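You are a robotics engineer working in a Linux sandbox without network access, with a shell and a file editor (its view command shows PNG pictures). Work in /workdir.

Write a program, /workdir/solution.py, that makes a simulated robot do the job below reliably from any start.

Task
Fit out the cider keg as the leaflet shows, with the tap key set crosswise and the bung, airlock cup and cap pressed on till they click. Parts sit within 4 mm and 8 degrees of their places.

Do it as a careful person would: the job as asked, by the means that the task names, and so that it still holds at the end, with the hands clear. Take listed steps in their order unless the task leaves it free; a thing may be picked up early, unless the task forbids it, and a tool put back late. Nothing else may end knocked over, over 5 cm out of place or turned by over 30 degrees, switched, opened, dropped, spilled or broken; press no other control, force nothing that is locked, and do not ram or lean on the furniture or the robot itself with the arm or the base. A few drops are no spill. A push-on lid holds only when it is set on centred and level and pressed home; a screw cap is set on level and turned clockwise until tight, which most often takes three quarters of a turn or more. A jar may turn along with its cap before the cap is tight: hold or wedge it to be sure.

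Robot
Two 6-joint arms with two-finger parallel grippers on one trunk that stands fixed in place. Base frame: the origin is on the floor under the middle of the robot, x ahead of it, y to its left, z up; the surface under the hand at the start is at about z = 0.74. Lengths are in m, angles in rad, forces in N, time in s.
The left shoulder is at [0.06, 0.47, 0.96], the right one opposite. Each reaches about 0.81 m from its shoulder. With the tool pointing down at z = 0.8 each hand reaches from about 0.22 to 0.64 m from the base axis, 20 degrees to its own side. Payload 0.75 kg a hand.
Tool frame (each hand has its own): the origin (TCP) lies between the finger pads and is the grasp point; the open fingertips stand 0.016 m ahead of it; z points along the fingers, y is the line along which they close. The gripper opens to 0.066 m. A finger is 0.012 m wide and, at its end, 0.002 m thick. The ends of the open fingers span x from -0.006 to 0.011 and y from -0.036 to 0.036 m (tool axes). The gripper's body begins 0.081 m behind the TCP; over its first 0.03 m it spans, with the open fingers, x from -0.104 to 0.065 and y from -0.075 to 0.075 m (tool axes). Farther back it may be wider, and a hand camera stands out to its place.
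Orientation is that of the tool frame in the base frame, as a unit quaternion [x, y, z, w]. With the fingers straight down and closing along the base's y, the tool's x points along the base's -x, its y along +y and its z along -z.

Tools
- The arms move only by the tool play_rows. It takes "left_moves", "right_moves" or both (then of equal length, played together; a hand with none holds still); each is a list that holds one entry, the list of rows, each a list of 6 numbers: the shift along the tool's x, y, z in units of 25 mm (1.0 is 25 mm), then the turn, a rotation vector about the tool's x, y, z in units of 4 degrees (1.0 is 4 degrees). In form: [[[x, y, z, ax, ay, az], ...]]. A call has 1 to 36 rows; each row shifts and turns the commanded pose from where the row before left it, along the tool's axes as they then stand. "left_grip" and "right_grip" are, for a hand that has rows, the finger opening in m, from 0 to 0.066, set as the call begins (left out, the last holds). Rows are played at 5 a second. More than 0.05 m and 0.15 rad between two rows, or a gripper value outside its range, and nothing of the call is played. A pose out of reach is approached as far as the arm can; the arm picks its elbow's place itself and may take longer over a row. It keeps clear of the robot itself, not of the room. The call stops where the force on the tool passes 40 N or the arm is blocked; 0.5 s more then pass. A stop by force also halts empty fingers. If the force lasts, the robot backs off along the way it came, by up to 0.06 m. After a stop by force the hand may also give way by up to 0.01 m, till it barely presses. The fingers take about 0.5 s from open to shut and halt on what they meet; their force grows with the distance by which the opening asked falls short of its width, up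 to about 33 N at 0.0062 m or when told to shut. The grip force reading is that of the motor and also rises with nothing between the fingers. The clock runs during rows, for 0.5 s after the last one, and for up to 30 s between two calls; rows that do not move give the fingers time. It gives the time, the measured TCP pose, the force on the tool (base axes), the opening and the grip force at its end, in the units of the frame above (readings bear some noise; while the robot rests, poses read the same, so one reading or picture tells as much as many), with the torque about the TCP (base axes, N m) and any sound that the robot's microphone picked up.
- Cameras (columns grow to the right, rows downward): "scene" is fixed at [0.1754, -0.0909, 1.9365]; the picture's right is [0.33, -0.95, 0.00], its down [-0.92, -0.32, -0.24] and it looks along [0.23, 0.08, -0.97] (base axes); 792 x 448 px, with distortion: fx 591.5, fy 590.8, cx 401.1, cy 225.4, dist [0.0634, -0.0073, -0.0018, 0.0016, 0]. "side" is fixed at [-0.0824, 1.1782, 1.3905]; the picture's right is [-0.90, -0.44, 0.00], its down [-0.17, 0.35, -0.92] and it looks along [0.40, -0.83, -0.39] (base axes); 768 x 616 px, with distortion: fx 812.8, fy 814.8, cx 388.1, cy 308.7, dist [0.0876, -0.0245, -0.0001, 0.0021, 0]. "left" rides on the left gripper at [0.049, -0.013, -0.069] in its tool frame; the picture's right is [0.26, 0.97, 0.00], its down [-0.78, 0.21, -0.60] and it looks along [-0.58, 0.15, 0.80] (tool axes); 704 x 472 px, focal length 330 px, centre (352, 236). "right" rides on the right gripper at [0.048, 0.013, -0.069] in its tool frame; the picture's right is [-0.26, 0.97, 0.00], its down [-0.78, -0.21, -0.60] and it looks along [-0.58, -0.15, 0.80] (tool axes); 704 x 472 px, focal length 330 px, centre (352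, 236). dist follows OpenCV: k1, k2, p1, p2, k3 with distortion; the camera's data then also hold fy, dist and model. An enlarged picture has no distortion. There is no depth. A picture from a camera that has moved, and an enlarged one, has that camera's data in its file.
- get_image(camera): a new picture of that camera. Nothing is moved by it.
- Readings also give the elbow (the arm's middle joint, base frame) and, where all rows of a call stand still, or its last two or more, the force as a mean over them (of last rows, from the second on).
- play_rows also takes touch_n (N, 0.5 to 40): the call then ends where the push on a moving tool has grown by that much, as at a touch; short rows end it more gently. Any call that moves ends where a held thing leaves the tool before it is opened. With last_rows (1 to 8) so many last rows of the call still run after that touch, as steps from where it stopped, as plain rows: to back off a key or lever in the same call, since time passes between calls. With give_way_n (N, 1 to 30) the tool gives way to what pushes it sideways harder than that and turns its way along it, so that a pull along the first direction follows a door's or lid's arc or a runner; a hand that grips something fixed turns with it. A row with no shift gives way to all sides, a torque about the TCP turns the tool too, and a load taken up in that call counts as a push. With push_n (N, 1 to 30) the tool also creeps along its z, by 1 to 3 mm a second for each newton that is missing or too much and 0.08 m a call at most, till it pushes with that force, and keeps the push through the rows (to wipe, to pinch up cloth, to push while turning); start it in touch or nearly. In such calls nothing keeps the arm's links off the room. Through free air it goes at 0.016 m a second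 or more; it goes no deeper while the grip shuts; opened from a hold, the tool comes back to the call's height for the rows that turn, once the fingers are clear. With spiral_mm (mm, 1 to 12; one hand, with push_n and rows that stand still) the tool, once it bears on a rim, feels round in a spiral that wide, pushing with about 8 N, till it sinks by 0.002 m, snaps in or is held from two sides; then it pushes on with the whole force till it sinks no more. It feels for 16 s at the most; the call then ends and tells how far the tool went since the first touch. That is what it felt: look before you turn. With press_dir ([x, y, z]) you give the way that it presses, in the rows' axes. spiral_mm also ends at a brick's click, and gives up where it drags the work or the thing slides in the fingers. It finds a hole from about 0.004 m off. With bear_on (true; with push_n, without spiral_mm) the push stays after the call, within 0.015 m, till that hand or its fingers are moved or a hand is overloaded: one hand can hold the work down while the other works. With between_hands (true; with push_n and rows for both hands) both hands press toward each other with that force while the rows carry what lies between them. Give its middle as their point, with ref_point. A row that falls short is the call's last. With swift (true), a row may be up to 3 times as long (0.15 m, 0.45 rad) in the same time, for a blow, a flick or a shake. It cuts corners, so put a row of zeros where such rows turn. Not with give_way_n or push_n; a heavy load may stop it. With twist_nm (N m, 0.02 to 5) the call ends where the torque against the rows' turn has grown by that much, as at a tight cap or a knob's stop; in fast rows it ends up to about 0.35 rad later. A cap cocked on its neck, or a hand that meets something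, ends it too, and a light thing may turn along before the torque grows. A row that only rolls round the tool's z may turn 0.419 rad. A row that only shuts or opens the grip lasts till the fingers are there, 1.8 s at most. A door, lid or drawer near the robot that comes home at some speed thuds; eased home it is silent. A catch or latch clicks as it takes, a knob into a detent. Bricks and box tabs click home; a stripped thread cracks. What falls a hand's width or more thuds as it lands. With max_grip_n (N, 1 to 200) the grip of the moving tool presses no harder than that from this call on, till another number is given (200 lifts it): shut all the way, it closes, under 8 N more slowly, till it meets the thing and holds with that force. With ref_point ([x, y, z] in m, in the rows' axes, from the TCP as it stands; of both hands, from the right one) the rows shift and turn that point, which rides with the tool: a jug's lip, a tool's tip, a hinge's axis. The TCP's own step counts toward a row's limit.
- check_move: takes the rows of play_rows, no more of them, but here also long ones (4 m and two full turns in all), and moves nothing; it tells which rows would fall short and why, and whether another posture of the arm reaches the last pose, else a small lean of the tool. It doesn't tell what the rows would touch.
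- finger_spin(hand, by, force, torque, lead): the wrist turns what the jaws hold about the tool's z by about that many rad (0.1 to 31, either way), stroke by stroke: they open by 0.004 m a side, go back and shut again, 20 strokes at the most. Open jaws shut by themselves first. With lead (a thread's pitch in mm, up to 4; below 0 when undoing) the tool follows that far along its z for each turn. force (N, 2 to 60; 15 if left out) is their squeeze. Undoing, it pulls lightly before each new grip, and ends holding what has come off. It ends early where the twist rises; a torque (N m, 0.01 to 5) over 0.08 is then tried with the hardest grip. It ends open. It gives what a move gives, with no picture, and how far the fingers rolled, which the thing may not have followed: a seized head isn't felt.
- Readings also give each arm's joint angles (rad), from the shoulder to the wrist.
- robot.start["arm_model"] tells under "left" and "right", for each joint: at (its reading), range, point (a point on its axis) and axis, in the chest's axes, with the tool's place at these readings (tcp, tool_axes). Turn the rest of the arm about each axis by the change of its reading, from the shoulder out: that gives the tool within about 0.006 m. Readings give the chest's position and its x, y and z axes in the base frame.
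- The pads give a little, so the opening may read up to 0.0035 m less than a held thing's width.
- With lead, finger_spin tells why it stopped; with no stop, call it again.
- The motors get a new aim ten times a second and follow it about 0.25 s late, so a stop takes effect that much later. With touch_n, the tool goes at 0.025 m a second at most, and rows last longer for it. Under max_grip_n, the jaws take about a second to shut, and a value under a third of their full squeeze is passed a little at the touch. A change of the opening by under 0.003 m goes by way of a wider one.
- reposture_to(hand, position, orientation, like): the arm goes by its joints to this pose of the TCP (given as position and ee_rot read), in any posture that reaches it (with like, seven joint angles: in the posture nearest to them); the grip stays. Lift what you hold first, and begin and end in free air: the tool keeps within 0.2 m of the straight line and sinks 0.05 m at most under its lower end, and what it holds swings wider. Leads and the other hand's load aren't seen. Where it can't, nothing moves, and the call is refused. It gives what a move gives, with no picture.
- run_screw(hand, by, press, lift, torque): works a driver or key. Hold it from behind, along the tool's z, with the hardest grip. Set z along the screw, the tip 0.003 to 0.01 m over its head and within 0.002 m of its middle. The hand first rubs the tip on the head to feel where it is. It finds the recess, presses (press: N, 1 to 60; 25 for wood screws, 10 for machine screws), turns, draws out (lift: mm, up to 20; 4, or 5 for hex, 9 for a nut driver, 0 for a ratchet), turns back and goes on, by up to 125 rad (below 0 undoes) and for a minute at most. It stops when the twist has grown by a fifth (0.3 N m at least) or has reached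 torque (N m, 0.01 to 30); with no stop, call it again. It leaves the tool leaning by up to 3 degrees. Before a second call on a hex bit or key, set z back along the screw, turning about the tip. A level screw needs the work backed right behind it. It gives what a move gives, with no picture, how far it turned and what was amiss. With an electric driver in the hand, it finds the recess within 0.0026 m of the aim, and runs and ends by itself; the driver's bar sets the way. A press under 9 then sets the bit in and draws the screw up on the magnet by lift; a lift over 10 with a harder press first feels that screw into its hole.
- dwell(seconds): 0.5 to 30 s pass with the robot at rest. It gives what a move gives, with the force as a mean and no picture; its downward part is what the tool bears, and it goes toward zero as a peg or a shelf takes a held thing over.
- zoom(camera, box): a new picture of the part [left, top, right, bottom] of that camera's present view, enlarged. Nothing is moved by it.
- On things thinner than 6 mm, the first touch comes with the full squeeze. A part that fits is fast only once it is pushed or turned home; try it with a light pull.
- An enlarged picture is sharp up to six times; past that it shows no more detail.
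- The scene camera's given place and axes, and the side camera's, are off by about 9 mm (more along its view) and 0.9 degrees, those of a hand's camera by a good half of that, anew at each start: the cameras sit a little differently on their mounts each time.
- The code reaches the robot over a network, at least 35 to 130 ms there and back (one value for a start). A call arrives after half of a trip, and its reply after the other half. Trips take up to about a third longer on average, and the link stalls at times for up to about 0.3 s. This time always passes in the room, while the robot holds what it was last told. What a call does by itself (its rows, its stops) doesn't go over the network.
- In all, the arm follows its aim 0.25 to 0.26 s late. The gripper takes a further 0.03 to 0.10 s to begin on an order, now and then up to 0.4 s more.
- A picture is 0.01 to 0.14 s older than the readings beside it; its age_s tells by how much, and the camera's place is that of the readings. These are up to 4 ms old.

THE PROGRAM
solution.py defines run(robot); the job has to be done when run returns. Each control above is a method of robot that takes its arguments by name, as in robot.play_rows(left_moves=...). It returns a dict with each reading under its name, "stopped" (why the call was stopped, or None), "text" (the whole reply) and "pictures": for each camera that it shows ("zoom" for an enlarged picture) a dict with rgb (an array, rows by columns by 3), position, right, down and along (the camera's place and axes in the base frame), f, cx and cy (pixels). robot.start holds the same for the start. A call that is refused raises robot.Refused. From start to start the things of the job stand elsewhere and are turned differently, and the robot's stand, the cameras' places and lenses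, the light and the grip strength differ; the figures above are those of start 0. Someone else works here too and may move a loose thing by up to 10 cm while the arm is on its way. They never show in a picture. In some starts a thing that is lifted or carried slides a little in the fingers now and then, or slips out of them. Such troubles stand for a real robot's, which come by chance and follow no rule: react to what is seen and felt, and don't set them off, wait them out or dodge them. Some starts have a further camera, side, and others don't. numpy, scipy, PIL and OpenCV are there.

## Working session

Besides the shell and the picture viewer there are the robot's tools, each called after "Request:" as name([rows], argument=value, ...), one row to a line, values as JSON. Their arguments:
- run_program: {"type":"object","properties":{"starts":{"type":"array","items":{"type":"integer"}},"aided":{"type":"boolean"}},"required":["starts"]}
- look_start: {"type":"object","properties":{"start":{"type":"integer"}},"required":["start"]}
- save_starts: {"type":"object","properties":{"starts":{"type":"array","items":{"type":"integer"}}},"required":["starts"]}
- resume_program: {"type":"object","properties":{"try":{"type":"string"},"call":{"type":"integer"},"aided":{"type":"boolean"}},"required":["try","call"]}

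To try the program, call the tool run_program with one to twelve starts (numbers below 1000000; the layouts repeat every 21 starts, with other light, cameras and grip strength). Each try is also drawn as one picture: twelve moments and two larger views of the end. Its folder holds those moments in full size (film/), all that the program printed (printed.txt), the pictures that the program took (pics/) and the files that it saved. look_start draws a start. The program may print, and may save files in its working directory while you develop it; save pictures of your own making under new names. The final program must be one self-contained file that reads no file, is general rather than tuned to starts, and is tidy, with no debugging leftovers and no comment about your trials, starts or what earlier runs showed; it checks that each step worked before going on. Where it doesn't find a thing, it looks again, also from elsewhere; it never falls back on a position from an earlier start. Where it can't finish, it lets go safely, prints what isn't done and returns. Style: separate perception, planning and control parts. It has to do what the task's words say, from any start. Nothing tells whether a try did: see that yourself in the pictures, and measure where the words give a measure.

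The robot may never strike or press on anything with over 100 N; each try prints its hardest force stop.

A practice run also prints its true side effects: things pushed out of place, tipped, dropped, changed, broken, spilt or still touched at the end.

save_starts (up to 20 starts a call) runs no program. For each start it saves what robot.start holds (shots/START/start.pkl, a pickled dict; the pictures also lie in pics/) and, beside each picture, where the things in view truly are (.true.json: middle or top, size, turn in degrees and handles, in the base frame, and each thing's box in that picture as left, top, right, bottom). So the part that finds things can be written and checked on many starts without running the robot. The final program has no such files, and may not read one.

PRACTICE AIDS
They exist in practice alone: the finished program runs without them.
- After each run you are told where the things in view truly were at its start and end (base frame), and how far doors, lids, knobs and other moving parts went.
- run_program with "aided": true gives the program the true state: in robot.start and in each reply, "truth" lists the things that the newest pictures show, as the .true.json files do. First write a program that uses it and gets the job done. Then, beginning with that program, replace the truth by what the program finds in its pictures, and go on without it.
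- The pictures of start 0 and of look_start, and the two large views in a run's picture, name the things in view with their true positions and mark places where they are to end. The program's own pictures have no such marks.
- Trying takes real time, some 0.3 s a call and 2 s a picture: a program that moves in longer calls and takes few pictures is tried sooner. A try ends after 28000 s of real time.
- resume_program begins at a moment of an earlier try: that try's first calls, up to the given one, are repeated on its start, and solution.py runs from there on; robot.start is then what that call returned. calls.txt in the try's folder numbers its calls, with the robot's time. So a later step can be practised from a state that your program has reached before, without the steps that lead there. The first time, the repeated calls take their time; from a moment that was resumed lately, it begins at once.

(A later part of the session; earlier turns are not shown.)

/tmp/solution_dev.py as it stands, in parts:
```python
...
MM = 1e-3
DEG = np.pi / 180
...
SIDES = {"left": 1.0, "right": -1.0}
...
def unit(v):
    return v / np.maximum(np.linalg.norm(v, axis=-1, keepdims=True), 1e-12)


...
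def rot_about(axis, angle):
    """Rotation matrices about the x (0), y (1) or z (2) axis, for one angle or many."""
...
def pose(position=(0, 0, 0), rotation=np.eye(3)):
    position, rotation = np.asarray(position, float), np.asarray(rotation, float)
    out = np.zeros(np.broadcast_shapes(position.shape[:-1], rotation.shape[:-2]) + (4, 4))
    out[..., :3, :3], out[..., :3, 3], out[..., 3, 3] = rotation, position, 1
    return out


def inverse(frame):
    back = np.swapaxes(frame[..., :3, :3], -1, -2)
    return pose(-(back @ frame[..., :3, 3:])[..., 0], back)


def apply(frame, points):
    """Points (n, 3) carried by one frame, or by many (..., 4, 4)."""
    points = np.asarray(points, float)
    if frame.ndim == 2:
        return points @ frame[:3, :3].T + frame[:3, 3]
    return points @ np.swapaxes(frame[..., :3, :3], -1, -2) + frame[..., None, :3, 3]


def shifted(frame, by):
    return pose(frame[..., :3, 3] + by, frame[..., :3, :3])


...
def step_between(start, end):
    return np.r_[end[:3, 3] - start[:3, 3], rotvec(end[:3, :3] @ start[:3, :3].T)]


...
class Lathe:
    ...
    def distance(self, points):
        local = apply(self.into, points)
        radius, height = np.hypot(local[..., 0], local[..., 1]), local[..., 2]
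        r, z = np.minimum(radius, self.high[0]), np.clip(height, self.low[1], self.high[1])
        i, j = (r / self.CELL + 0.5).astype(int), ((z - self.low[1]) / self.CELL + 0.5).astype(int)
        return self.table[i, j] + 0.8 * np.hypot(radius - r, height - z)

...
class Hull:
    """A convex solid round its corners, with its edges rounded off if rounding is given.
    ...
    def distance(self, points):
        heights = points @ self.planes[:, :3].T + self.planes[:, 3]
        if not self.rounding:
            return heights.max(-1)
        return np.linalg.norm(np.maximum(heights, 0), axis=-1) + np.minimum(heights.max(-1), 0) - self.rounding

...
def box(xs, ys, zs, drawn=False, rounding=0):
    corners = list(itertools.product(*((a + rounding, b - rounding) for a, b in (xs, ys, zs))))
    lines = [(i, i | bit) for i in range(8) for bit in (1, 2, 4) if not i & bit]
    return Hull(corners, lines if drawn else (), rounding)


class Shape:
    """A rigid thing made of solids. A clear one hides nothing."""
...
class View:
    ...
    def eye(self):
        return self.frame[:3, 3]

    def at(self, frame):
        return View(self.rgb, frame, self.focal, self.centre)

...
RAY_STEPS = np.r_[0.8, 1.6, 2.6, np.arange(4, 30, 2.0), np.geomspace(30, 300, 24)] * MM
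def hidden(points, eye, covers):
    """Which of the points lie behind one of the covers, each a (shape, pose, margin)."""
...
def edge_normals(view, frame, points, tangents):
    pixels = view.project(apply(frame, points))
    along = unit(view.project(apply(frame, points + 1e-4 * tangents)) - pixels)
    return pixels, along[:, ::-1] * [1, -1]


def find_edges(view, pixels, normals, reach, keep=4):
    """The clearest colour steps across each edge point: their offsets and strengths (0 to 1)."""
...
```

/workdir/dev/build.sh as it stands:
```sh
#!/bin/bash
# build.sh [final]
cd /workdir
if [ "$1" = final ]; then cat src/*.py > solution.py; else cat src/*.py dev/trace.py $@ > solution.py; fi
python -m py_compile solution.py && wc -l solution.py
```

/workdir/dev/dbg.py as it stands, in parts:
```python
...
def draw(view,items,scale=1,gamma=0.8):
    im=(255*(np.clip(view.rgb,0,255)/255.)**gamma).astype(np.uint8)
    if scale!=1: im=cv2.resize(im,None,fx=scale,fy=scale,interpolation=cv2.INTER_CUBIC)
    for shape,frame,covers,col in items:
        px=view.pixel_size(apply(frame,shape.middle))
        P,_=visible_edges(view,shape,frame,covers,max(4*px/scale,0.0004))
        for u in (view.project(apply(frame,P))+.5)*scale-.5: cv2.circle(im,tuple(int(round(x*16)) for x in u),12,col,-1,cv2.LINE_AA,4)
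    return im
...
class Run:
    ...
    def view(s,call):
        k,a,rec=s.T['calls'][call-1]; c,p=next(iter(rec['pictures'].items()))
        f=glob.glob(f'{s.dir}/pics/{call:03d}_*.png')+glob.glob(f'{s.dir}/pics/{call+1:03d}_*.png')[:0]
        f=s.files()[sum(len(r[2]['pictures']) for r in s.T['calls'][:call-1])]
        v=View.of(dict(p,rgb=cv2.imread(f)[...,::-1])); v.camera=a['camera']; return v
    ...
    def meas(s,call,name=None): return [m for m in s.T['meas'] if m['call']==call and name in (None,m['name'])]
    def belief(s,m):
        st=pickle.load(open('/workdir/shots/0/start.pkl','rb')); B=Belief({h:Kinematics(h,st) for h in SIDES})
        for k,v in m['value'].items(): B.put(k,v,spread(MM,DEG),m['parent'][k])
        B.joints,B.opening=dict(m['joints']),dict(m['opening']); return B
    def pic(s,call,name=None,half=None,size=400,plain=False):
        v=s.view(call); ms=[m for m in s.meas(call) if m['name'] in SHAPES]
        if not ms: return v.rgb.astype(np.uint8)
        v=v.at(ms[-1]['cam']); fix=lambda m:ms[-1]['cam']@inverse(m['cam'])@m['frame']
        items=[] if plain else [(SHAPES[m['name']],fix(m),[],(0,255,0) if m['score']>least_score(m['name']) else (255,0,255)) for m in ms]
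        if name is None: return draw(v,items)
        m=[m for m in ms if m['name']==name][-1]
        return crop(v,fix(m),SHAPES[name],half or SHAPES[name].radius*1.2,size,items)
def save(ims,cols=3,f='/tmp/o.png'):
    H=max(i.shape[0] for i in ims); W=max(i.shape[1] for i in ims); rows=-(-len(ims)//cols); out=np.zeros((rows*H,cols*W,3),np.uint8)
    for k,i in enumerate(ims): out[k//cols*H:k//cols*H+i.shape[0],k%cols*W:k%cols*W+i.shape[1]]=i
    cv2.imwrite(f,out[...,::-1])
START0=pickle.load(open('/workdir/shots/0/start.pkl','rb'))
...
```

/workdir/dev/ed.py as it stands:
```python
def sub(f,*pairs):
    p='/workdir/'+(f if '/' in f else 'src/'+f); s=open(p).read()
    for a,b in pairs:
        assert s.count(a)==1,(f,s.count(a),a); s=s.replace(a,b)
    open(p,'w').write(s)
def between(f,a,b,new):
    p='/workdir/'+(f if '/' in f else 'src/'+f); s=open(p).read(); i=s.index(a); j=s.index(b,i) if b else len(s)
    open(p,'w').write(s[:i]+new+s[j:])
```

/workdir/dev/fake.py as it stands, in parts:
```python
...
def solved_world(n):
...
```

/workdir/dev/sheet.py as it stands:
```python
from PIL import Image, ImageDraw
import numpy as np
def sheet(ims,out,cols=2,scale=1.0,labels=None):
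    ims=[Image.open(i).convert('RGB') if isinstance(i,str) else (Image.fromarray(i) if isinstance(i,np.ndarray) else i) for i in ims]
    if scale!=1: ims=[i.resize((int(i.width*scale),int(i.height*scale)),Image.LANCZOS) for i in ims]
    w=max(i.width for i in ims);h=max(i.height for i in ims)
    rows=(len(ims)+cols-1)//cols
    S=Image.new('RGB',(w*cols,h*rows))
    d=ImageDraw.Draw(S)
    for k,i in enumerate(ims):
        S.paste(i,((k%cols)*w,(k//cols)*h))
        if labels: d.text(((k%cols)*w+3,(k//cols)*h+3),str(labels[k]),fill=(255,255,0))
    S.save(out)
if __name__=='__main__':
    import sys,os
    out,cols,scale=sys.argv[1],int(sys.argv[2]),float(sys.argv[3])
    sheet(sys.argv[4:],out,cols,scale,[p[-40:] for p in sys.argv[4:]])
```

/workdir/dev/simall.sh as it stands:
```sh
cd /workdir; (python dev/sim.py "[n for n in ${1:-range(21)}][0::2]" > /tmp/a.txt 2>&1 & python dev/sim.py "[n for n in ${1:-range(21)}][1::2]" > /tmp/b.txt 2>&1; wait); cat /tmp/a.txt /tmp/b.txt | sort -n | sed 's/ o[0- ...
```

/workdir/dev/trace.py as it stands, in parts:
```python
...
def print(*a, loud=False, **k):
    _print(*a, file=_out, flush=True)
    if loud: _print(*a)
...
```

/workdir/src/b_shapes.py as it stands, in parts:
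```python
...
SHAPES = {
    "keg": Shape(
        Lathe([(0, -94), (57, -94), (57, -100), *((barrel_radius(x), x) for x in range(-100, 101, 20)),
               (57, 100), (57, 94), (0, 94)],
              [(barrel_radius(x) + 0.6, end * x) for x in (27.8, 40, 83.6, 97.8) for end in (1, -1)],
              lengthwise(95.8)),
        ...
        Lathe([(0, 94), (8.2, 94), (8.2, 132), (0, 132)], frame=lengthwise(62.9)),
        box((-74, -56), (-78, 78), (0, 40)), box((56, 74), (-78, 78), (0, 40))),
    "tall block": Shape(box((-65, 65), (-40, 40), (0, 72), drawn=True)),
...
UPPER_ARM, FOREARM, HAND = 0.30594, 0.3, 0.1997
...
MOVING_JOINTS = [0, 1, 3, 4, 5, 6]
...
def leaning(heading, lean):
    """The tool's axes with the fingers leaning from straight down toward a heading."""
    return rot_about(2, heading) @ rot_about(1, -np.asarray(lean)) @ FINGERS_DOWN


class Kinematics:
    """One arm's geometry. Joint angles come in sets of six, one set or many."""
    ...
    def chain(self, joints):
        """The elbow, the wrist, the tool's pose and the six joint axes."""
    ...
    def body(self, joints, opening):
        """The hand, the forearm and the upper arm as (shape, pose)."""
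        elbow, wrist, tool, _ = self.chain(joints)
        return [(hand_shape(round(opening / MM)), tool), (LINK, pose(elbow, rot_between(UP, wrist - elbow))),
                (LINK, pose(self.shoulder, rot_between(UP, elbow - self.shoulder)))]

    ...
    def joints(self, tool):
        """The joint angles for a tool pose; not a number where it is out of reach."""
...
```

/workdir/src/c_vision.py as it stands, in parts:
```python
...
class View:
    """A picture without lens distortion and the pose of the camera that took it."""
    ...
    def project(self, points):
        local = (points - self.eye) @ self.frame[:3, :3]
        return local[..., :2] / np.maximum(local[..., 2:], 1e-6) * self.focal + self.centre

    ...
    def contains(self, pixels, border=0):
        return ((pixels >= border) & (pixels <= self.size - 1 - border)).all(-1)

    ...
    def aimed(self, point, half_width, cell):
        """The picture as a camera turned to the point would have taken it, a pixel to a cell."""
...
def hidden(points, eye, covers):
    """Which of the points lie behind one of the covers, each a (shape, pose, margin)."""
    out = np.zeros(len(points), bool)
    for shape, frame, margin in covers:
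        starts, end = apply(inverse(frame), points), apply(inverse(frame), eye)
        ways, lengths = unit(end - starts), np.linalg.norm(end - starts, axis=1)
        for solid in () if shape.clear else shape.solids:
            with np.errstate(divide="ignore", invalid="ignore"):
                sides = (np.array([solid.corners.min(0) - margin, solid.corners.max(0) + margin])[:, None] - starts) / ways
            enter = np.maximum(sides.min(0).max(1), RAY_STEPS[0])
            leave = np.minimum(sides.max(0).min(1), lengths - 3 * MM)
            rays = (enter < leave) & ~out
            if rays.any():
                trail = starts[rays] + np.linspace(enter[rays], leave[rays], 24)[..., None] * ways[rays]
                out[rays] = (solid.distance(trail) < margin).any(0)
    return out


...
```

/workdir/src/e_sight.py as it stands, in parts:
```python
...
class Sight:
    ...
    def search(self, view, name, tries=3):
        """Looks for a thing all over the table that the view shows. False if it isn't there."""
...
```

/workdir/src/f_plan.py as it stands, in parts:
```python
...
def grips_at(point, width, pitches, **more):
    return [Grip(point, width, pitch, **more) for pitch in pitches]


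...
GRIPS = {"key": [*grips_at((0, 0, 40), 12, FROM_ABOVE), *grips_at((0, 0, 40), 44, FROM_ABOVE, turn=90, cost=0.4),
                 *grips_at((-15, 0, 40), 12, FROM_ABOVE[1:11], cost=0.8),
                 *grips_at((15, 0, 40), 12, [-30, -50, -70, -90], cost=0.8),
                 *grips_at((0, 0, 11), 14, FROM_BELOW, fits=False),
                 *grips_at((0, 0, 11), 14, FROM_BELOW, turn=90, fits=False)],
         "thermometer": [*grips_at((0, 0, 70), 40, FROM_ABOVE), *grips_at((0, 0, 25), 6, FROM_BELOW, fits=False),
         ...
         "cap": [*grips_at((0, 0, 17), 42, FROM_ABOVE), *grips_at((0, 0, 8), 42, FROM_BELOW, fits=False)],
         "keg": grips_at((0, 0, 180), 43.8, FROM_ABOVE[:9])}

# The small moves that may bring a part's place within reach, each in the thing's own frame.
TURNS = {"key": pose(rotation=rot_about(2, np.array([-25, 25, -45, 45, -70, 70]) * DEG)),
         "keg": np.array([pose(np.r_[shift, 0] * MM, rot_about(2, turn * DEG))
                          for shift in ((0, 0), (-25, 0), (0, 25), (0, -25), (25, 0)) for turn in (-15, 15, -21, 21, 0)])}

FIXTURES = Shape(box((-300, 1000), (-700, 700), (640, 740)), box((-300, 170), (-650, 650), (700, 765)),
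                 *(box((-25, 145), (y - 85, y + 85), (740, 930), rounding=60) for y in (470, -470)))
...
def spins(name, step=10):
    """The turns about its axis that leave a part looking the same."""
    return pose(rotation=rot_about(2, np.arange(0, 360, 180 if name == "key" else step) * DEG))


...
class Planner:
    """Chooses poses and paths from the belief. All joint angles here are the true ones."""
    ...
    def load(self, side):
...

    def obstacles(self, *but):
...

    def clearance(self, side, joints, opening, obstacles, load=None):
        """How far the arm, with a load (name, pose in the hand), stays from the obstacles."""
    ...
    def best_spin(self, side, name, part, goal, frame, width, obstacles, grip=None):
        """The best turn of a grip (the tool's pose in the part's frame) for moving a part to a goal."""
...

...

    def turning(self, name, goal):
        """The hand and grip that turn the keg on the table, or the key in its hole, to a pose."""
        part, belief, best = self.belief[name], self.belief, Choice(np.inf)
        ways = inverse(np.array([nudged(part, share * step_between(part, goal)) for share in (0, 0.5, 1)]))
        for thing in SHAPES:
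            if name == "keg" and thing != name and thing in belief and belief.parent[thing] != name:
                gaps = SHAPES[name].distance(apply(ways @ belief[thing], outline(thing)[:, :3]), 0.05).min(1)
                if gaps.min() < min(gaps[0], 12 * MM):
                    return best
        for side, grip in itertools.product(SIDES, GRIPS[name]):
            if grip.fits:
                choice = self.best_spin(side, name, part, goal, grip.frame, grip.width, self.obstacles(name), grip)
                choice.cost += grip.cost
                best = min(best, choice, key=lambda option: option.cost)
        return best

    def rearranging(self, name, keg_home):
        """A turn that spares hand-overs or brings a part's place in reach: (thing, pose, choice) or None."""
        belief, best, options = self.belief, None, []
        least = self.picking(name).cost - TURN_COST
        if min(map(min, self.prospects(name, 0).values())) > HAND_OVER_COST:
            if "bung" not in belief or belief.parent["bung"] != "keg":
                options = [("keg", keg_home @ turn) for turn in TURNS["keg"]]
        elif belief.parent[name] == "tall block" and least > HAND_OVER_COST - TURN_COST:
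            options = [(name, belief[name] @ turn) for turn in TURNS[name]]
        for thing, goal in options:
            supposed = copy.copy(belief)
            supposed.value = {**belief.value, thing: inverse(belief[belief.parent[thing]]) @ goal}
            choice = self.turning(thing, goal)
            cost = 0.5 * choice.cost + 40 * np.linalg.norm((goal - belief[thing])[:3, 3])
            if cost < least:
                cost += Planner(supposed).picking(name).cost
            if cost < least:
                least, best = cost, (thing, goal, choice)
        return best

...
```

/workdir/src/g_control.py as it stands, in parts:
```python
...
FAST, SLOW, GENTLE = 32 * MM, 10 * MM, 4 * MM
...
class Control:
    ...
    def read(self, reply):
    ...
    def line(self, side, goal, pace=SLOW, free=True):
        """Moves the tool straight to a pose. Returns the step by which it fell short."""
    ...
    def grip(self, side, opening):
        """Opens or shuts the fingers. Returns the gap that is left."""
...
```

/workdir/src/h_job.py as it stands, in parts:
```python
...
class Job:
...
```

```bash
cd /workdir
for s in 11 4 6 8 15; do echo "== $s"; grep -B4 -m2 SETBACK runs/029_start$s/log.txt | grep -E "see|SETB" | cut -c1-120| tail -4; done; echo == 9; sed -n '/TURN/,/SETBACK/p' runs/029_start9/log.txt | head -24 | cut -c1-140
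```

```text
== 11
#16 SETBACK the keg is not where it was
   #31 see l/left fingers 0.99 n40 d[0.0 -0.0 -0.0][0.1 -0.0 0.0] sd[0.3 0.2 0.4]
   #33 see l/keg 0.00 n0 d[0.0 0.0 0.0][0.0 0.0 0.0] sd[23.8 23.6 9.4]
#33 SETBACK the keg is not where it was
== 4
#24 SETBACK the keg is not where it was
   #39 see l/left fingers 0.99 n39 d[-0.1 -0.1 -0.1][-0.0 0.1 0.0] sd[0.3 0.3 0.4]
   #41 see l/keg 0.00 n0 d[0.0 0.0 0.0][0.0 0.0 0.0] sd[1.2 1.3 1.4]
#41 SETBACK the keg is not where it was
== 6
#28 SETBACK the keg is not where it was
   #43 see r/right fingers 0.99 n40 d[0.0 0.0 -0.0][-0.1 0.0 -0.0] sd[0.3 0.3 0.4]
   #45 see r/keg 0.00 n0 d[0.0 0.0 0.0][0.0 0.0 0.0] sd[24.7 21.6 6.7]
#45 SETBACK the keg is not where it was
== 8
#18 SETBACK the keg is not where it was
   #47 see r/right fingers 0.99 n40 d[3.1 -1.6 -4.4][0.3 0.2 -0.2] sd[4.0 4.0 4.0]
   #49 see r/keg 0.00 n0 d[0.0 0.0 0.0][0.0 0.0 0.0] sd[26.9 30.1 12.2]
#49 SETBACK the keg is not where it was
== 15
#40 SETBACK the keg is not where it was
   #55 see r/right fingers 0.98 n40 d[1.4 -1.3 -2.7][0.1 0.2 0.1] sd[1.1 1.2 1.9]
   #57 see r/keg 0.00 n0 d[0.0 0.0 0.0][0.0 0.0 0.0] sd[1.1 1.1 1.2]
#57 SETBACK the keg is not where it was
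== 9
#41 t=85 TURN keg L x0 z180 w44 p30 o66 c0.5
   #42 grip l 66 -> 66.0 F0
   #43 move l 532mm short[0.5 0.8 1.9][0.0 -0.4 -0.2] F[-8.9 8.6 -2.4]
   #44 see l/keg 0.86 n120 d[-0.4 -0.2 -0.5][-0.0 -0.0 -0.1] sd[0.9 1.1 1.0]
   #45 move l 54mm short[-1.3 -0.2 -1.9][-0.1 0.3 0.2] F[-9.4 7.3 -1.5]
   #46 see l/keg 0.82 n150 d[-0.0 0.3 -0.3][-0.0 -0.0 -0.0] sd[0.7 0.7 0.7]
   #47 move l 36mm short[-0.6 0.2 -0.7][-0.1 0.4 -0.0] F[-10.1 6.5 -0.8]
   #48 see l/keg 0.75 n184 d[-0.2 0.1 -0.2][-0.1 -0.1 -0.0] sd[0.6 0.6 0.6]
   #49 move l 21mm short[0.8 0.2 0.0][0.2 -0.1 0.0] F[-9.3 7.1 -1.0]
   #50 grip l 0 -> 43.1 F33
   #51 move l 1mm short[-0.2 -0.1 -0.2][-0.2 -0.1 0.9] F[-10.5 10.6 0.3]
   #52 push l relax moved[-0.3 -0.0 -1.1][0.0 0.2 0.1] F[6.2 -3.1 -0.6] lead[0.0 -2.0 1.0 -2.0 -2.0 0.0]
   #53 grip l 66 -> 66.0 F0
   #54 see l/keg 0.40 n195 d[1.1 -1.2 -0.1][-0.0 -0.0 -2.6] sd[3.1 3.1 0.6]
#54 SETBACK the keg is not where it was
#71 t=126 TURN keg L x0 z180 w44 p30 o66 c0.5
   #72 grip l 66 -> 66.0 F0
   #73 move l 534mm short[-0.9 -0.6 -2.5][0.5 -0.1 -0.2] F[-4.0 4.8 -0.1]
   #74 see l/keg 0.87 n113 d[0.0 -0.2 -0.0][-0.1 -0.0 -0.1] sd[1.2 1.2 0.9]
   #75 move l 57mm short[0.1 -1.5 0.1][-0.2 -0.3 -0.2] F[-9.2 7.6 -1.6]
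   #76 see l/keg 0.81 n156 d[-0.1 0.1 -0.1][0.0 -0.0 0.1] sd[0.8 0.7 0.6]
   #77 move l 35mm short[-1.5 1.5 -0.7][0.4 0.3 0.3] F[-2.9 1.8 2.0]
   #78 see l/keg 0.75 n183 d[-0.0 0.0 -0.2][-0.0 -0.1 -0.1] sd[0.7 0.6 0.6]
   #79 move l 20mm short[0.0 -0.7 1.3][-0.0 0.0 -0.1] F[-11.6 8.0 -1.0]
```

```bash
cd /workdir && cat > /tmp/t4.py <<'EOF'
exec(open('/workdir/dev/dbg.py').read())
R=Run('029_start9')
for c in (49,50,51,52,53): r=R.T['calls'][c-1][2]; print(c,r['left_moment'],r['left_contact_force'],r['left_finger_gap'],r['left_grasp_force'],len(R.T['calls'][c-1][1]['left_moves'][0]))
ims=[cv2.resize(R.pic(54),None,fx=.7,fy=.7)]
for s,c in ((11,33),(6,45),(15,57)):
    R=Run('029_start%d'%s); m=R.meas(c)[0]; B=R.belief(m); v=R.view(c).at(m['cam'])
    ims.append(cv2.resize(R.pic(c),None,fx=.7,fy=.7))
    for h in SIDES: print(s,h,B.joints[h],[float(sh.distance(apply(inverse(f),v.eye[None]))[0].round(4)) for sh,f in B.body(h)])
save(ims,2)
EOF
python /tmp/t4.py
```

```text
49 [0.16, 0.2, 0.13] [-9.3, 7.1, -1.0] 0.066 0.1 5
50 [-0.4, -0.07, -0.21] [-13.5, 10.3, 0.6] 0.0431 33.4 1
51 [-0.03, -0.19, -0.21] [-10.5, 10.6, 0.3] 0.0431 33.2 31
52 [0.05, 0.16, 0.07] [6.2, -3.1, -0.6] 0.0431 33.3 2
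53 [0.02, 0.07, 0.0] [4.8, -3.2, -0.4] 0.066 0.0 1
11 left [ 0.81  0.37  1.32 -0.02  1.04  0.04] [-0.0034, 0.0849, 0.2979]
11 right [-0.66 -0.4   1.91 -0.01  1.62 -0.06] [0.6007, 0.6482, 0.6206]
6 left [-0.71 -0.39  1.89  0.07  1.67 -0.04] [0.5539, 0.6129, 0.6027]
6 right [ 0.95  0.15  1.5  -0.01  1.35 -0.02] [-0.0043, 0.0841, 0.2574]
15 left [-0.65 -0.4   1.89  0.01  1.61 -0.07] [0.6174, 0.6731, 0.6599]
15 right [0.71 0.2  1.42 0.07 1.06 0.06] [-0.0043, 0.0879, 0.2894]
```

```bash
cd /workdir && python - <<'EOF'
exec(open('/workdir/dev/ed.py').read())
sub('c_vision.py',("lengths - 3 * MM","lengths - 20 * MM"))
EOF
cat > /tmp/t5.py <<'EOF'
exec(open('/workdir/dev/dbg.py').read())
C=Shape(box((-74,-56),(-78,78),(0,40),True),box((56,74),(-78,78),(0,40),True)); out=[]
for s in (9,19,5,10,13,17):
    R=Run('029_start%d'%s)
    for m in R.T['meas']:
        if m['name']=='keg' and m['camera']!='scene' and m['score']>0.7:
            v=View(np.zeros((472,704,3)),m['cam'],330,(352,236)); e=apply(inverse(m['frame']),v.eye)
            for p in itertools.product((-.065,.065),(-.07,.07),(0.02,)):
                w=apply(m['frame'],p)
                if e[1]*np.sign(p[1])>0.12 and v.contains(v.project(w),60): out.append((np.linalg.norm(e-p)+e[2],s,m['call'],p,e))
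out.sort(key=lambda o:o[0]); ims=[]; seen=set()
for d,s,c,p,e in out:
    if (s,p) in seen: continue
    seen.add((s,p)); R=Run('029_start%d'%s); m=R.meas(c,'keg')[0]; v=R.view(c).at(m['cam']); print(s,c,p,e)
    a,_=v.aimed(apply(m['frame'],p),0.06,0.12/380); ims.append(draw(a,[(C,m['frame'],[(SHAPES['keg'],m['frame'],-0.002)],(0,255,0))]))
    if len(ims)==6: break
save(ims,3)
EOF
python /tmp/t5.py
```

```text
17 19 (0.065, -0.07, 0.02) [ 0.05 -0.37  0.22]
13 18 (0.065, -0.07, 0.02) [-0.05 -0.37  0.22]
10 18 (-0.065, 0.07, 0.02) [0.37 0.16 0.18]
9 38 (0.065, -0.07, 0.02) [-0.06 -0.26  0.31]
5 16 (0.065, 0.07, 0.02) [-0.1   0.15  0.33]
19 32 (0.065, -0.07, 0.02) [ 0.03 -0.32  0.32]
```

View /tmp/o.png

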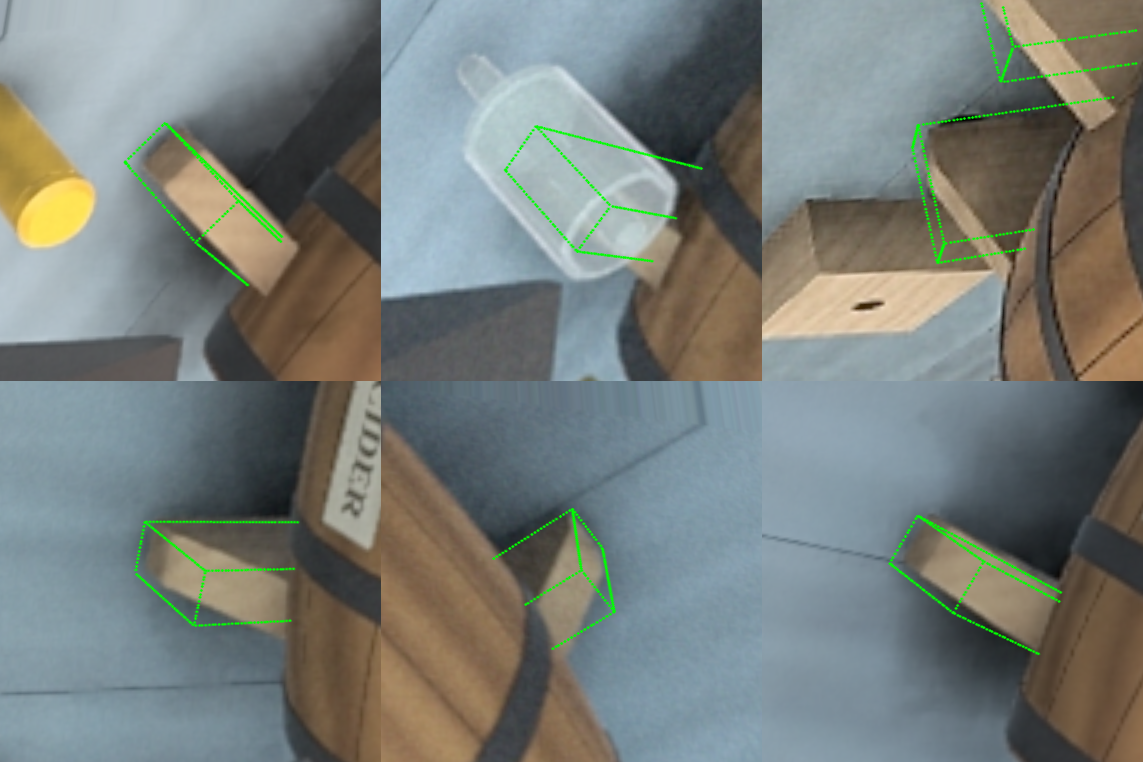

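```bash
cd /workdir && cat > /tmp/t6.py <<'EOF'
exec(open('/workdir/dev/dbg.py').read())
from scipy.optimize import minimize
def cradle(p):
    x0,x1,y0,z0,y1,z1=p
    return Shape(*(Hull([(e*x,s*y,z) for x in (x0,x1) for y,z in ((y0,0),(y0,z0),(y1,z1)) for s in (1,-1)],
       [(a+o,b+o) for o in (0,1) for a,b in ((0,2),(2,4),(6,8),(8,10),(0,6),(2,8))]) for e in (1,-1)))
V=[]
for s,c in ((17,19),(10,18),(9,38),(19,32),(5,16),(13,18)):
    R=Run('029_start%d'%s); m=R.meas(c,'keg')[0]; V.append((R.view(c).at(m['cam']),m['frame']))
barrel=Shape(*SHAPES['keg'].solids[:6])
p=np.array([57,73,76,12,50,50.])
for it,blur in enumerate((2,1.5,1,1,0.8)):
    C=cradle(p); A=[];b=[]
    for v,F in V:
        eye=apply(inverse(F),v.eye)
        def pts(q):
            S=cradle(q); return np.vstack([a+t*(b_-a) for h in S.solids for a,b_ in (h.points[list(l)] for l in h.lines) for t in np.linspace(.1,.9,9)]), np.vstack([unit(b_-a) for h in S.solids for a,b_ in (h.points[list(l)] for l in h.lines) for t in range(9)])
        P,T=pts(p); ways=unit(eye-P); ok=(C.distance(P+RAY_STEPS[:,None,None]*ways,MM)>-0.25*MM).all(0)&~hidden(apply(F,P),v.eye,[(barrel,F,0.001)])
        px,N=edge_normals(v,F,P,T); ok&=v.contains(px,5); off,st=find_edges(v,px,N,4); w=st*np.exp(-.5*(off/blur)**2); g=(w*off).sum(1)/(w.sum(1)+1e-9); w=w.max(1)*ok
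        Jm=np.stack([np.sum((v.project(apply(F,pts(p+np.eye(6)[k]*.1)[0]))-px)*N,1)/.1 for k in range(6)],1)
        A.append(Jm*w[:,None]); b.append(g*w)
    A=np.vstack(A+[np.eye(6)*.2]); b=np.concatenate(b+[np.zeros(6)]); p=p+np.linalg.lstsq(A,b,rcond=None)[0]; print(p)
ims=[]
for (v,F),q in zip(V[:4],((.065,-.07,.02),(-.065,.07,.02),(.065,-.07,.02),(.065,-.07,.02))):
    a,_=v.aimed(apply(F,q),0.05,0.1/300); ims.append(draw(a,[(cradle(p),F,[(barrel,F,0)],(0,255,0))]))
save(ims,4)
EOF
python /tmp/t6.py
```

```text
[56.59 72.85 76.   12.85 50.1  50.07]
[56.26 72.66 76.05 13.73 50.04 50.02]
[56.03 72.49 76.15 14.3  49.99 49.99]
[55.85 72.32 76.27 14.65 50.06 50.04]
[55.69 72.1  76.41 14.91 50.16 50.11]
```

View /tmp/o.png

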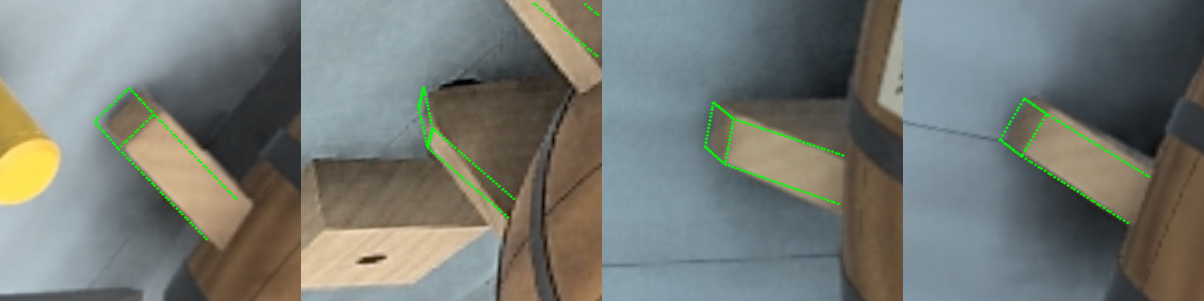

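```bash
cd /workdir && python - <<'EOF'
exec(open('/workdir/dev/ed.py').read())
sub('b_shapes.py',("box((-74, -56), (-78, 78), (0, 40)), box((56, 74), (-78, 78), (0, 40))),",
"""*(Hull([(end * x, side * y, z) for x in (55.5, 72) for y, z in ((76.4, 0), (76.4, 15), (50, 50))
                for side in (1, -1)]) for end in (1, -1))),"""))
between('f_plan.py',""",
         "keg": grips_at((0, 0, 180)""","FIXTURES =","""}


def keg_moves():
    \"\"\"The small moves that the keg makes when a foot of its cradle is pulled, each with its grips.

    Pulled across, it swings round the opposite foot; pulled in line with its middle, it slides.
    \"\"\"
    for x, y in itertools.product((1, -1), repeat=2):
        foot, grips = np.array([64 * x, 76 * y, 0]) * MM, grips_at((64 * x, 60 * y, 21), 16.5, (40, 50), turn=-90 * y)
        for turn in (-21, -18, -13, 13, 18, 21):
            yield pose(-foot, rot_about(2, turn * DEG)) @ pose(foot), grips
        for pull in (-30, 30):
            yield pose(unit(foot) * pull * MM), grips


KEG_MOVES = [(move, grips) for move, grips in keg_moves()
             if np.linalg.norm(apply(move, SHAPES["keg"].middle) - SHAPES["keg"].middle) < 39 * MM]
KEY_TURNS = [(pose(rotation=rot_about(2, turn * DEG)), [grip for grip in GRIPS["key"] if grip.fits])
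             for turn in (-25, 25, -45, 45, -70, 70)]

""")
sub('f_plan.py',
("""180 if name == "key" else step)""","""{"key": 180, "keg": 360}.get(name, step))"""),
("def turning(self, name, goal):","def turning(self, name, goal, grips):"),
("""        for side, grip in itertools.product(SIDES, GRIPS[name]):
            if grip.fits:
                choice = self.best_spin(side, name, part, goal, grip.frame, grip.width, self.obstacles(name), grip)
                choice.cost += grip.cost
                best = min(best, choice, key=lambda option: option.cost)
""","""        for side, grip in itertools.product(SIDES, grips):
            choice = self.best_spin(side, name, part, goal, grip.frame, grip.width, self.obstacles(name), grip)
            choice.cost += grip.cost
            best = min(best, choice, key=lambda option: option.cost)
"""),
("""[("keg", keg_home @ turn) for turn in TURNS["keg"]]""","""[("keg", keg_home @ move, grips) for move, grips in KEG_MOVES]"""),
("[(name, belief[name] @ turn) for turn in TURNS[name]]","[(name, belief[name] @ turn, grips) for turn, grips in KEY_TURNS]"),
("for thing, goal in options:","for thing, goal, grips in options:"),
("self.turning(thing, goal)","self.turning(thing, goal, grips)"),
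(" + 40 * np.linalg.norm((goal"," + 20 * np.linalg.norm((goal"))
EOF
bash dev/simall.sh "[9,11,19]" 170
echo == 1; sed -n '/PICK thermo/,/no hand/p' runs/029_start1/log.txt | grep -vE "move|grip" | grep -E "therm|SETB" | head -8 | cut -c1-130
echo == 5; sed -n '/INSERT bell/,/missed/p' runs/029_start5/log.txt | grep -vE "/keg|scene|s/(key|bung|therm|tall|low|leaf|cap)" | cut -c1-130 | head -34
echo == 13; grep -B7 "held up" runs/029_start13/log.txt | cut -c1-130
```

```text
9 17s !!no hand can take the key | the L z25 w6 p155 c8.9 | the R z70 w40 p70 c1.8 | bun L z30 w36 p30 c0.4 | cup L z58 w36 p30 c0.3 | bel L z41 w22 p40 c1.4 | cap R z17 
11 15s !!no hand can take the key | the L z25 w6 p180 c7.3 | the R z70 w40 p40 c0.2 | bun L z30 w36 p30 c0.5 | cup R z58 w36 p45 c0.5 | bel R z41 w22 p45 c0.9 | cap R z17
19 14s TURN keg [-18.74 -12.45] -13 R x64 z21 w16 p50 c1.9 | key L x-15 z40 w12 p40 c11.3 | key R x-15 z40 w12 p60 c3.9 | the L z25 w6 p-135 c7.7 | the R z70 w40 p40 c0.3
== 1
#102 t=186 PICK thermometer
#103 t=194 GRASP thermometer L x0 z70 w40 p30 o62 c1.1
   #106 see l/thermometer 0.14 n56 d[0.3 -0.4 -2.8][0.1 0.1 0.7] sd[2.3 1.4 5.0]
#106 SETBACK the thermometer is not where it was
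   #118 see s/thermometer 0.08 n63 d[-0.0 0.6 -0.7][-0.4 -0.2 0.3] sd[2.1 1.0 5.0]
   #121 search scene thermometer [712.2 233.6 778.0] tilt 180
#122 t=207 FIT thermometer
#122 t=207 PICK thermometer
== 5
#223 t=337 INSERT bell o44 c0.5
   #224 move l 359mm short[-0.5 -0.6 -0.3][-0.2 0.0 -0.1] F[-9.0 15.8 -9.3]
   #225 see l/cup 0.00 n0 d[0.0 0.0 0.0][0.0 0.0 0.0] sd[1.3 1.2 1.5]
   #225 see l/bell 0.00 n0 d[0.0 0.0 0.0][0.0 0.0 0.0] sd[1.9 3.3 2.3]
   #226 see s/cup 0.68 n153 d[-0.1 -0.1 -0.2][0.3 0.0 -0.0] sd[0.7 0.7 1.0]
   #226 see s/bell 0.85 n25 d[1.8 -2.2 -0.7][0.0 -0.8 0.0] sd[2.1 3.4 2.6]
      bell in seat: [3.0 2.0 94.7] tilt [-0.7 -0.5]
   #227 move l 35mm short[2.3 -0.6 -2.8][0.4 -0.1 0.3] F[6.9 -15.0 6.0]
   #228 see l/cup 0.00 n0 d[0.0 0.0 0.0][0.0 0.0 0.0] sd[1.0 1.0 1.5]
   #228 see l/bell 0.00 n0 d[0.0 0.0 0.0][0.0 0.0 0.0] sd[1.5 2.9 2.8]
   #229 see s/cup 0.69 n133 d[-0.0 0.1 0.1][0.1 0.0 -0.0] sd[0.5 0.6 1.0]
   #229 see s/bell 0.88 n25 d[0.2 0.1 0.5][0.1 -0.1 0.0] sd[1.4 3.0 3.0]
      bell in seat: [-2.1 0.3 62.1] tilt [-0.1 0.1]
   #230 move l 18mm short[-0.8 0.2 -0.1][-0.1 0.3 -0.4] F[6.6 -11.4 4.2]
   #231 move l 12mm short[-1.1 0.5 0.9][0.3 -0.1 0.2] F[9.4 -16.5 3.6]
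   #232 see l/cup 0.00 n0 d[0.0 0.0 0.0][0.0 0.0 0.0] sd[0.9 1.0 1.5]
   #232 see l/bell 0.00 n0 d[0.0 0.0 0.0][0.0 0.0 0.0] sd[1.5 2.9 3.1]
   #233 see s/cup 0.75 n96 d[-0.1 0.0 -0.0][-0.0 0.0 0.0] sd[0.5 0.6 0.9]
   #233 see s/bell 0.91 n24 d[-0.0 0.2 0.1][0.1 -0.2 -0.0] sd[1.4 3.0 3.3]
      bell in seat: [0.9 1.5 31.1] tilt [-0.2 0.1]
   #234 move l 25mm short[-1.1 -0.1 -0.9][0.3 0.2 -0.2] F[-1.1 2.2 -2.6]
   #235 grip l 44 -> 44.2 F0
   #236 move l 55mm short[-1.2 1.1 1.7][0.1 0.1 0.2] F[6.8 -14.1 2.9]
   #237 see l/cup 0.00 n0 d[0.0 0.0 0.0][0.0 0.0 0.0] sd[0.9 1.0 1.5]
   #237 see l/bell 0.00 n0 d[0.0 0.0 0.0][0.0 0.0 0.0] sd[1.0 1.0 3.3]
   #238 see s/cup 0.82 n105 d[-0.0 0.0 -0.1][-0.0 0.0 0.0] sd[0.5 0.5 0.9]
   #238 see s/bell 0.78 n123 d[0.4 0.2 4.9][-0.2 0.2 -0.0] sd[0.6 0.7 3.1]
      bell in seat: [0.1 0.2 4.7] tilt [0.1 0.3]
#238 SETBACK the bell doesn't sit right
#238 t=354 RECOVER
   #239 grip l 53 -> 53.2 F0
   #240 grip r 9 -> 8.0 F0
#240 t=356 SURVEY
   #241 move l 663mm short[0.6 0.7 2.5][0.0 -0.2 -0.2] F[6.3 4.1 3.1]
== 13
   #170 see r/bung 0.87 n115 d[1.7 1.2 -0.9][-0.2 0.2 2.4] sd[0.6 0.5 0.7]
   #171 move r 44mm short[31.0 6.9 -30.3][-0.2 -0.3 1.2] F[-0.7 -7.5 3.4]
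   #172 see r/bung 0.94 n115 d[0.9 0.8 -0.1][-0.1 0.1 0.7] sd[0.5 0.5 0.5]
   #173 move r 64mm short[45.2 9.8 -44.0][-0.2 -0.3 1.9] F[-1.1 -7.7 4.1]
   #174 move r 64mm short[45.2 9.8 -44.0][-0.2 -0.3 1.9] F[-1.8 -6.5 3.1]
   #175 move r 64mm short[44.2 10.2 -44.0][-0.2 -0.3 2.0] F[-1.0 -5.8 3.0]
   #176 move r 63mm short[44.2 10.2 -44.0][-0.2 -0.3 2.0] F[-0.5 -5.9 2.9]
#176 SETBACK the right hand is held up
```

```bash
cd /workdir && cat > /tmp/t7.py <<'EOF'
exec(open('/workdir/dev/dbg.py').read())
R=Run('029_start13')
for c in (169,171,173):
    k,a,r=R.T['calls'][c-1]; print(c,[l for l in r['text'].split('\n') if l.startswith('Played') or 'short' in l][:2],r['right_joint angles'],r['right_position'])
R=Run('029_start1'); ims=[cv2.resize(R.pic(106),None,fx=.6,fy=.6)]
for c in (118,119,120,121):
    k,a,r=R.T['calls'][c-1]; print(c,k,a)
ims.append(cv2.resize(R.pic(118),None,fx=.55,fy=.55)); ims.append(cv2.resize(R.view(119).rgb.astype(np.uint8),None,fx=.55,fy=.55))
save(ims,3)
EOF
python /tmp/t7.py
```

```text
169 ["right hand out of reach, approached as far as the arm can: row 8 (row 8: the arm would meet the robot's body; short by 0.005 m and 0.017 rad)"] [1.459, 0.686, 0.0, 1.585, -1.115, 0.855, 1.929] [0.2532, 0.0348, 0.826]
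171 ["right hand out of reach, approached as far as the arm can: row 2 (row 2: the arm would meet the robot's body; short by 0.007 m and 0.0 rad)"] [1.459, 0.686, 0.0, 1.585, -1.117, 0.855, 1.932] [0.2534, 0.0349, 0.826]
173 ["right hand out of reach, approached as far as the arm can: row 2 (row 2: the arm would meet the robot's body; short by 0.008 m and 0.0 rad)"] [1.459, 0.688, 0.0, 1.583, -1.117, 0.855, 1.932] [0.2535, 0.035, 0.8261]
118 zoom {'camera': 'scene', 'box': [303.0, 91.9, 435.0, 166.5]}
119 zoom {'camera': 'scene', 'box': [349.0, 110.6, 499.9, 196.0]}
120 zoom {'camera': 'scene', 'box': [9.3, 266.0, 170.3, 357.1]}
121 zoom {'camera': 'scene', 'box': [263.4, 60.4, 411.3, 144.1]}
```

View /tmp/o.png

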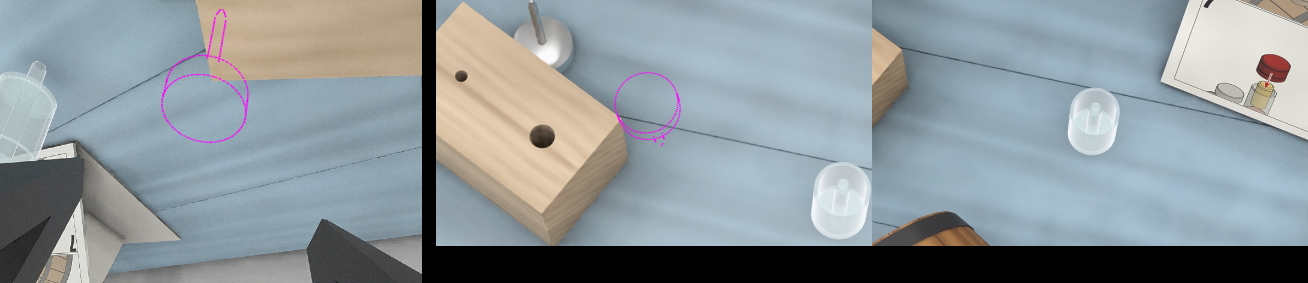

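View /workdir/start0/pics/000_side.png

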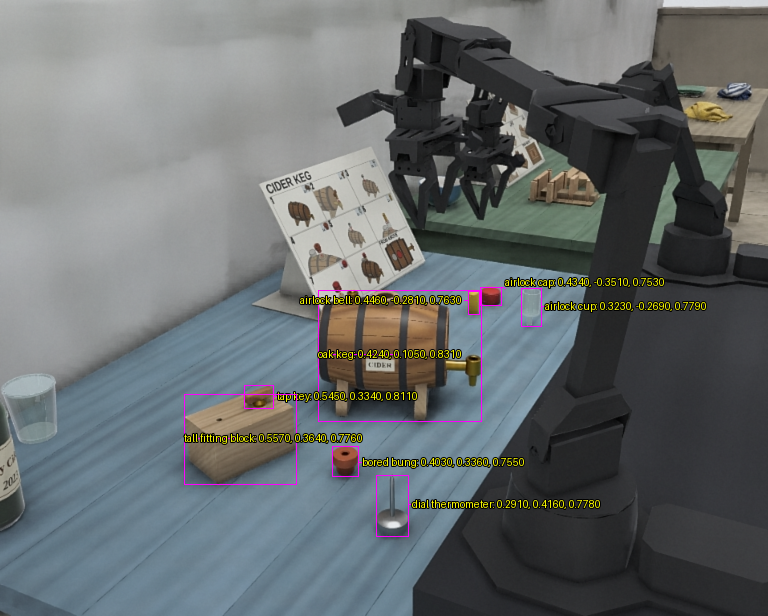

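```bash
cd /workdir && grep -h "TEXT" runs/0[12]*/log.txt | grep -o "(row [0-9]*: [^;]*" | sed 's/row [0-9]*//' | sort | uniq -c; grep -l "robot's body" runs/*/log.txt | tr '\n' ' '; cat > /tmp/t8.py <<'EOF'
exec(open('/workdir/dev/dbg.py').read())
R=Run('029_start1'); m=R.meas(118)[0]; B=R.belief(m); print({k:(apply(B[k],SHAPES[k].middle)*1e3).round(0).tolist() for k in ('keg','cup','bung','thermometer','tall block')})
for f in sorted(glob.glob('/workdir/runs/02[6-9]*/trace.pkl')):
    T=pickle.load(open(f,'rb'))
    for i,(k,a,r) in enumerate(T['calls']):
        if "robot's body" in r.get('text','') :
            h='left' if 'left_moves' in a else 'right'; A=Kinematics(h,START0); e,w,t,_=A.chain(np.array(r[h+'_joint angles'])[MOVING_JOINTS]); print(f[14:25],i+1,h,e,w,t[:3,3])
EOF
python /tmp/t8.py
```

```text
{'keg': [392.0, 47.0, 832.0], 'cup': [629.0, 16.0, 779.0], 'bung': [403.0, 353.0, 755.0], 'thermometer': [662.0, 144.0, 776.0], 'tall block': [641.0, 237.0, 776.0]}
029_start13 169 right [ 0.09 -0.23  1.15] [ 0.11 -0.01  0.96] [0.25 0.04 0.83]
029_start13 171 right [ 0.09 -0.23  1.15] [ 0.11 -0.01  0.96] [0.25 0.04 0.83]
029_start13 173 right [ 0.09 -0.23  1.15] [ 0.11 -0.01  0.96] [0.25 0.04 0.83]
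029_start13 174 right [ 0.09 -0.23  1.15] [ 0.11 -0.01  0.96] [0.25 0.04 0.83]
029_start13 175 right [ 0.09 -0.23  1.15] [ 0.11 -0.01  0.96] [0.25 0.04 0.83]
029_start13 176 right [ 0.09 -0.23  1.15] [ 0.11 -0.01  0.96] [0.25 0.04 0.83]
```

```bash
cd /workdir && cat > dev/x4.py <<'EOF'
import re
def _run(robot):
    J = Job(robot); B = J.belief; h = 'right'; J.control.line('left', shifted(B['left'], [0, 0.15, 0]), FAST)
    for pitch in (0, 45, 80):
        for z in (0.86, 0.96, 1.1, 1.25):
            if pitch == 0 and z < 0.96: continue
            row = []
            for y in (-0.2, -0.15, -0.1, -0.05, 0, 0.05):
                R = leaning(0.3, pitch * DEG); xs = np.linspace(0.24, -0.02, 27)
                tools = [pose(np.array([x, y, z]) + R[:, 2] * HAND, R) for x in xs]; rows = []
                for a, b in zip([B[h]] + tools, tools):
                    s = step_between(np.eye(4), inverse(a) @ b); rows.append(np.r_[s[:3] / 0.025, s[3:] / (4 * DEG)].tolist())
                t = robot.check_move(right_moves=[rows])['text']; print(pitch, z, y, t)
                m = re.search(r"row (\d+): ([^;]*)", t)
                row.append('%.2f%s' % (xs[int(m.group(1)) - 1], 'B' if 'body' in m.group(2) else '?') if m else '  -  ')
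            print(pitch, z, *row, loud=True)
EOF
dev/build.sh dev/x4.py
```

```text
2056 solution.py
```

Request:
run_program(starts=[0])

```text
start 0: the program ran to its end; ended at 9 s after 67 calls; force stops 0; side effects: none; picture: runs/030_start0/film.png
truly, at the start (base frame, m): oak keg middle [0.424, 0.105, 0.831], turned -160.0 degrees; tap key middle [0.545, 0.334, 0.811], turned -112.0 degrees; dial thermometer middle [0.291, 0.416, 0.778], turned -178.0 degrees; airlock bell middle [0.446, -0.281, 0.763], turned 42.0 degrees; bored bung middle [0.403, 0.336, 0.755], turned -109.0 degrees; airlock cup middle [0.323, -0.269, 0.779], turned -42.0 degrees; airlock cap middle [0.434, -0.351, 0.753], turned -129.0 degrees; low fitting block middle [0.54, -0.2, 0.754], turned -90.0 degrees; tall fitting block middle [0.557, 0.364, 0.776], turned -112.0 degrees
truly, at the end (base frame, m): oak keg middle [0.424, 0.105, 0.831], turned -160.0 degrees; tap key middle [0.545, 0.334, 0.811], turned -112.0 degrees; dial thermometer middle [0.291, 0.416, 0.778], turned -178.0 degrees; airlock bell middle [0.446, -0.281, 0.763], turned 42.0 degrees; bored bung middle [0.403, 0.336, 0.755], turned -109.0 degrees; airlock cup middle [0.323, -0.269, 0.779], turned -42.0 degrees; airlock cap middle [0.434, -0.351, 0.753], turned -129.0 degrees; low fitting block middle [0.54, -0.2, 0.754], turned -90.0 degrees; tall fitting block middle [0.557, 0.364, 0.776], turned -112.0 degrees
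0 0.96 0.22B 0.22B 0.21B 0.21B 0.21B 0.21B
0 1.1   -     -     -     -     -     -  
0 1.25   -     -     -     -     -   0.24?
45 0.86 0.17B 0.17B 0.18B 0.18B 0.18B 0.18B
45 0.96 0.12B 0.10B 0.08B 0.08B 0.07B 0.07B
45 1.1   -     -     -     -     -     -  
45 1.25   -     -     -     -     -   0.24?
80 0.86 0.15B 0.15B 0.15B 0.15B 0.16B 0.16B
80 0.96   -     -     -     -     -     -  
80 1.1   -     -     -     -     -     -  
80 1.25   -     -     -     -     -   0.24?
real 15 s cpu 0 s calls 67 pics 0
```

```bash
cd /workdir && cat > /tmp/t9.py <<'EOF'
exec(open('/workdir/dev/dbg.py').read()); exec(open('/workdir/dev/fake.py').read())
R,B,S=solved_world(0); P=Planner(B); A=B.arms['right']
D=[(0,.96,[.22,.22,.21,.21,.21,.21]),(45,.86,[.17,.17,.18,.18,.18,.18]),(45,.96,[.12,.10,.08,.08,.07,.07]),(80,.86,[.15,.15,.15,.15,.16,.16])]
Q=[]
for p,z,xs in D:
    for y,x in zip((-.2,-.15,-.1,-.05,0,.05),xs):
        Rm=leaning(0.3,p*DEG); Q.append(A.joints(pose(np.array([x+.005,y,z])+Rm[:,2]*HAND,Rm)))
Q.append(np.array([1.459,0.686,1.585,-1.115,0.855,1.929])); Q=np.array(Q); res=[]
for xe in range(120,220,10):
    for zt in range(760,850,10):
        c=P.clearance('right',Q,0.066,[(Shape(box((-300,xe),(-650,650),(700,zt),rounding=1)),np.eye(4))]); res.append((np.nanstd(c)+0.01*abs(np.nanmean(c)),xe,zt,c))
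for r in sorted(res,key=lambda r:r[0])[:3]: print(r[1:3],(r[3]*1e3).round(0))
print((P.clearance('right',Q,0.066,[(FIXTURES,np.eye(4))])*1e3).round(0))
EOF
python /tmp/t9.py
```

```text
(180, 840) [-25. -25. -25. -25. -25. -25. -28. -28. -26. -26. -26. -26. -25. -25. -25. -25. -25. -25. -26. -26. -26. -26. -26. -26. -22.]
(170, 820) [-5. -5. -6. -6. -6. -6. -9. -9. -4. -4. -4. -4. -5. -5. -5. -5. -5. -5. -6. -6. -6. -6. -6. -6. -2.]
(170, 830) [-14. -14. -15. -15. -15. -15. -17. -17. -13. -13. -13. -13. -15. -15. -15. -15. -15. -15. -16. -16. -16. -16. -16. -16. -12.]
[  3.   3.   3.   3.   3.   3. -38. -38. -38. -38. -38. -38.  50.  47.  39.  39.  37.  37.  27.  27.  27.  27.  27.  27.  53.]
```

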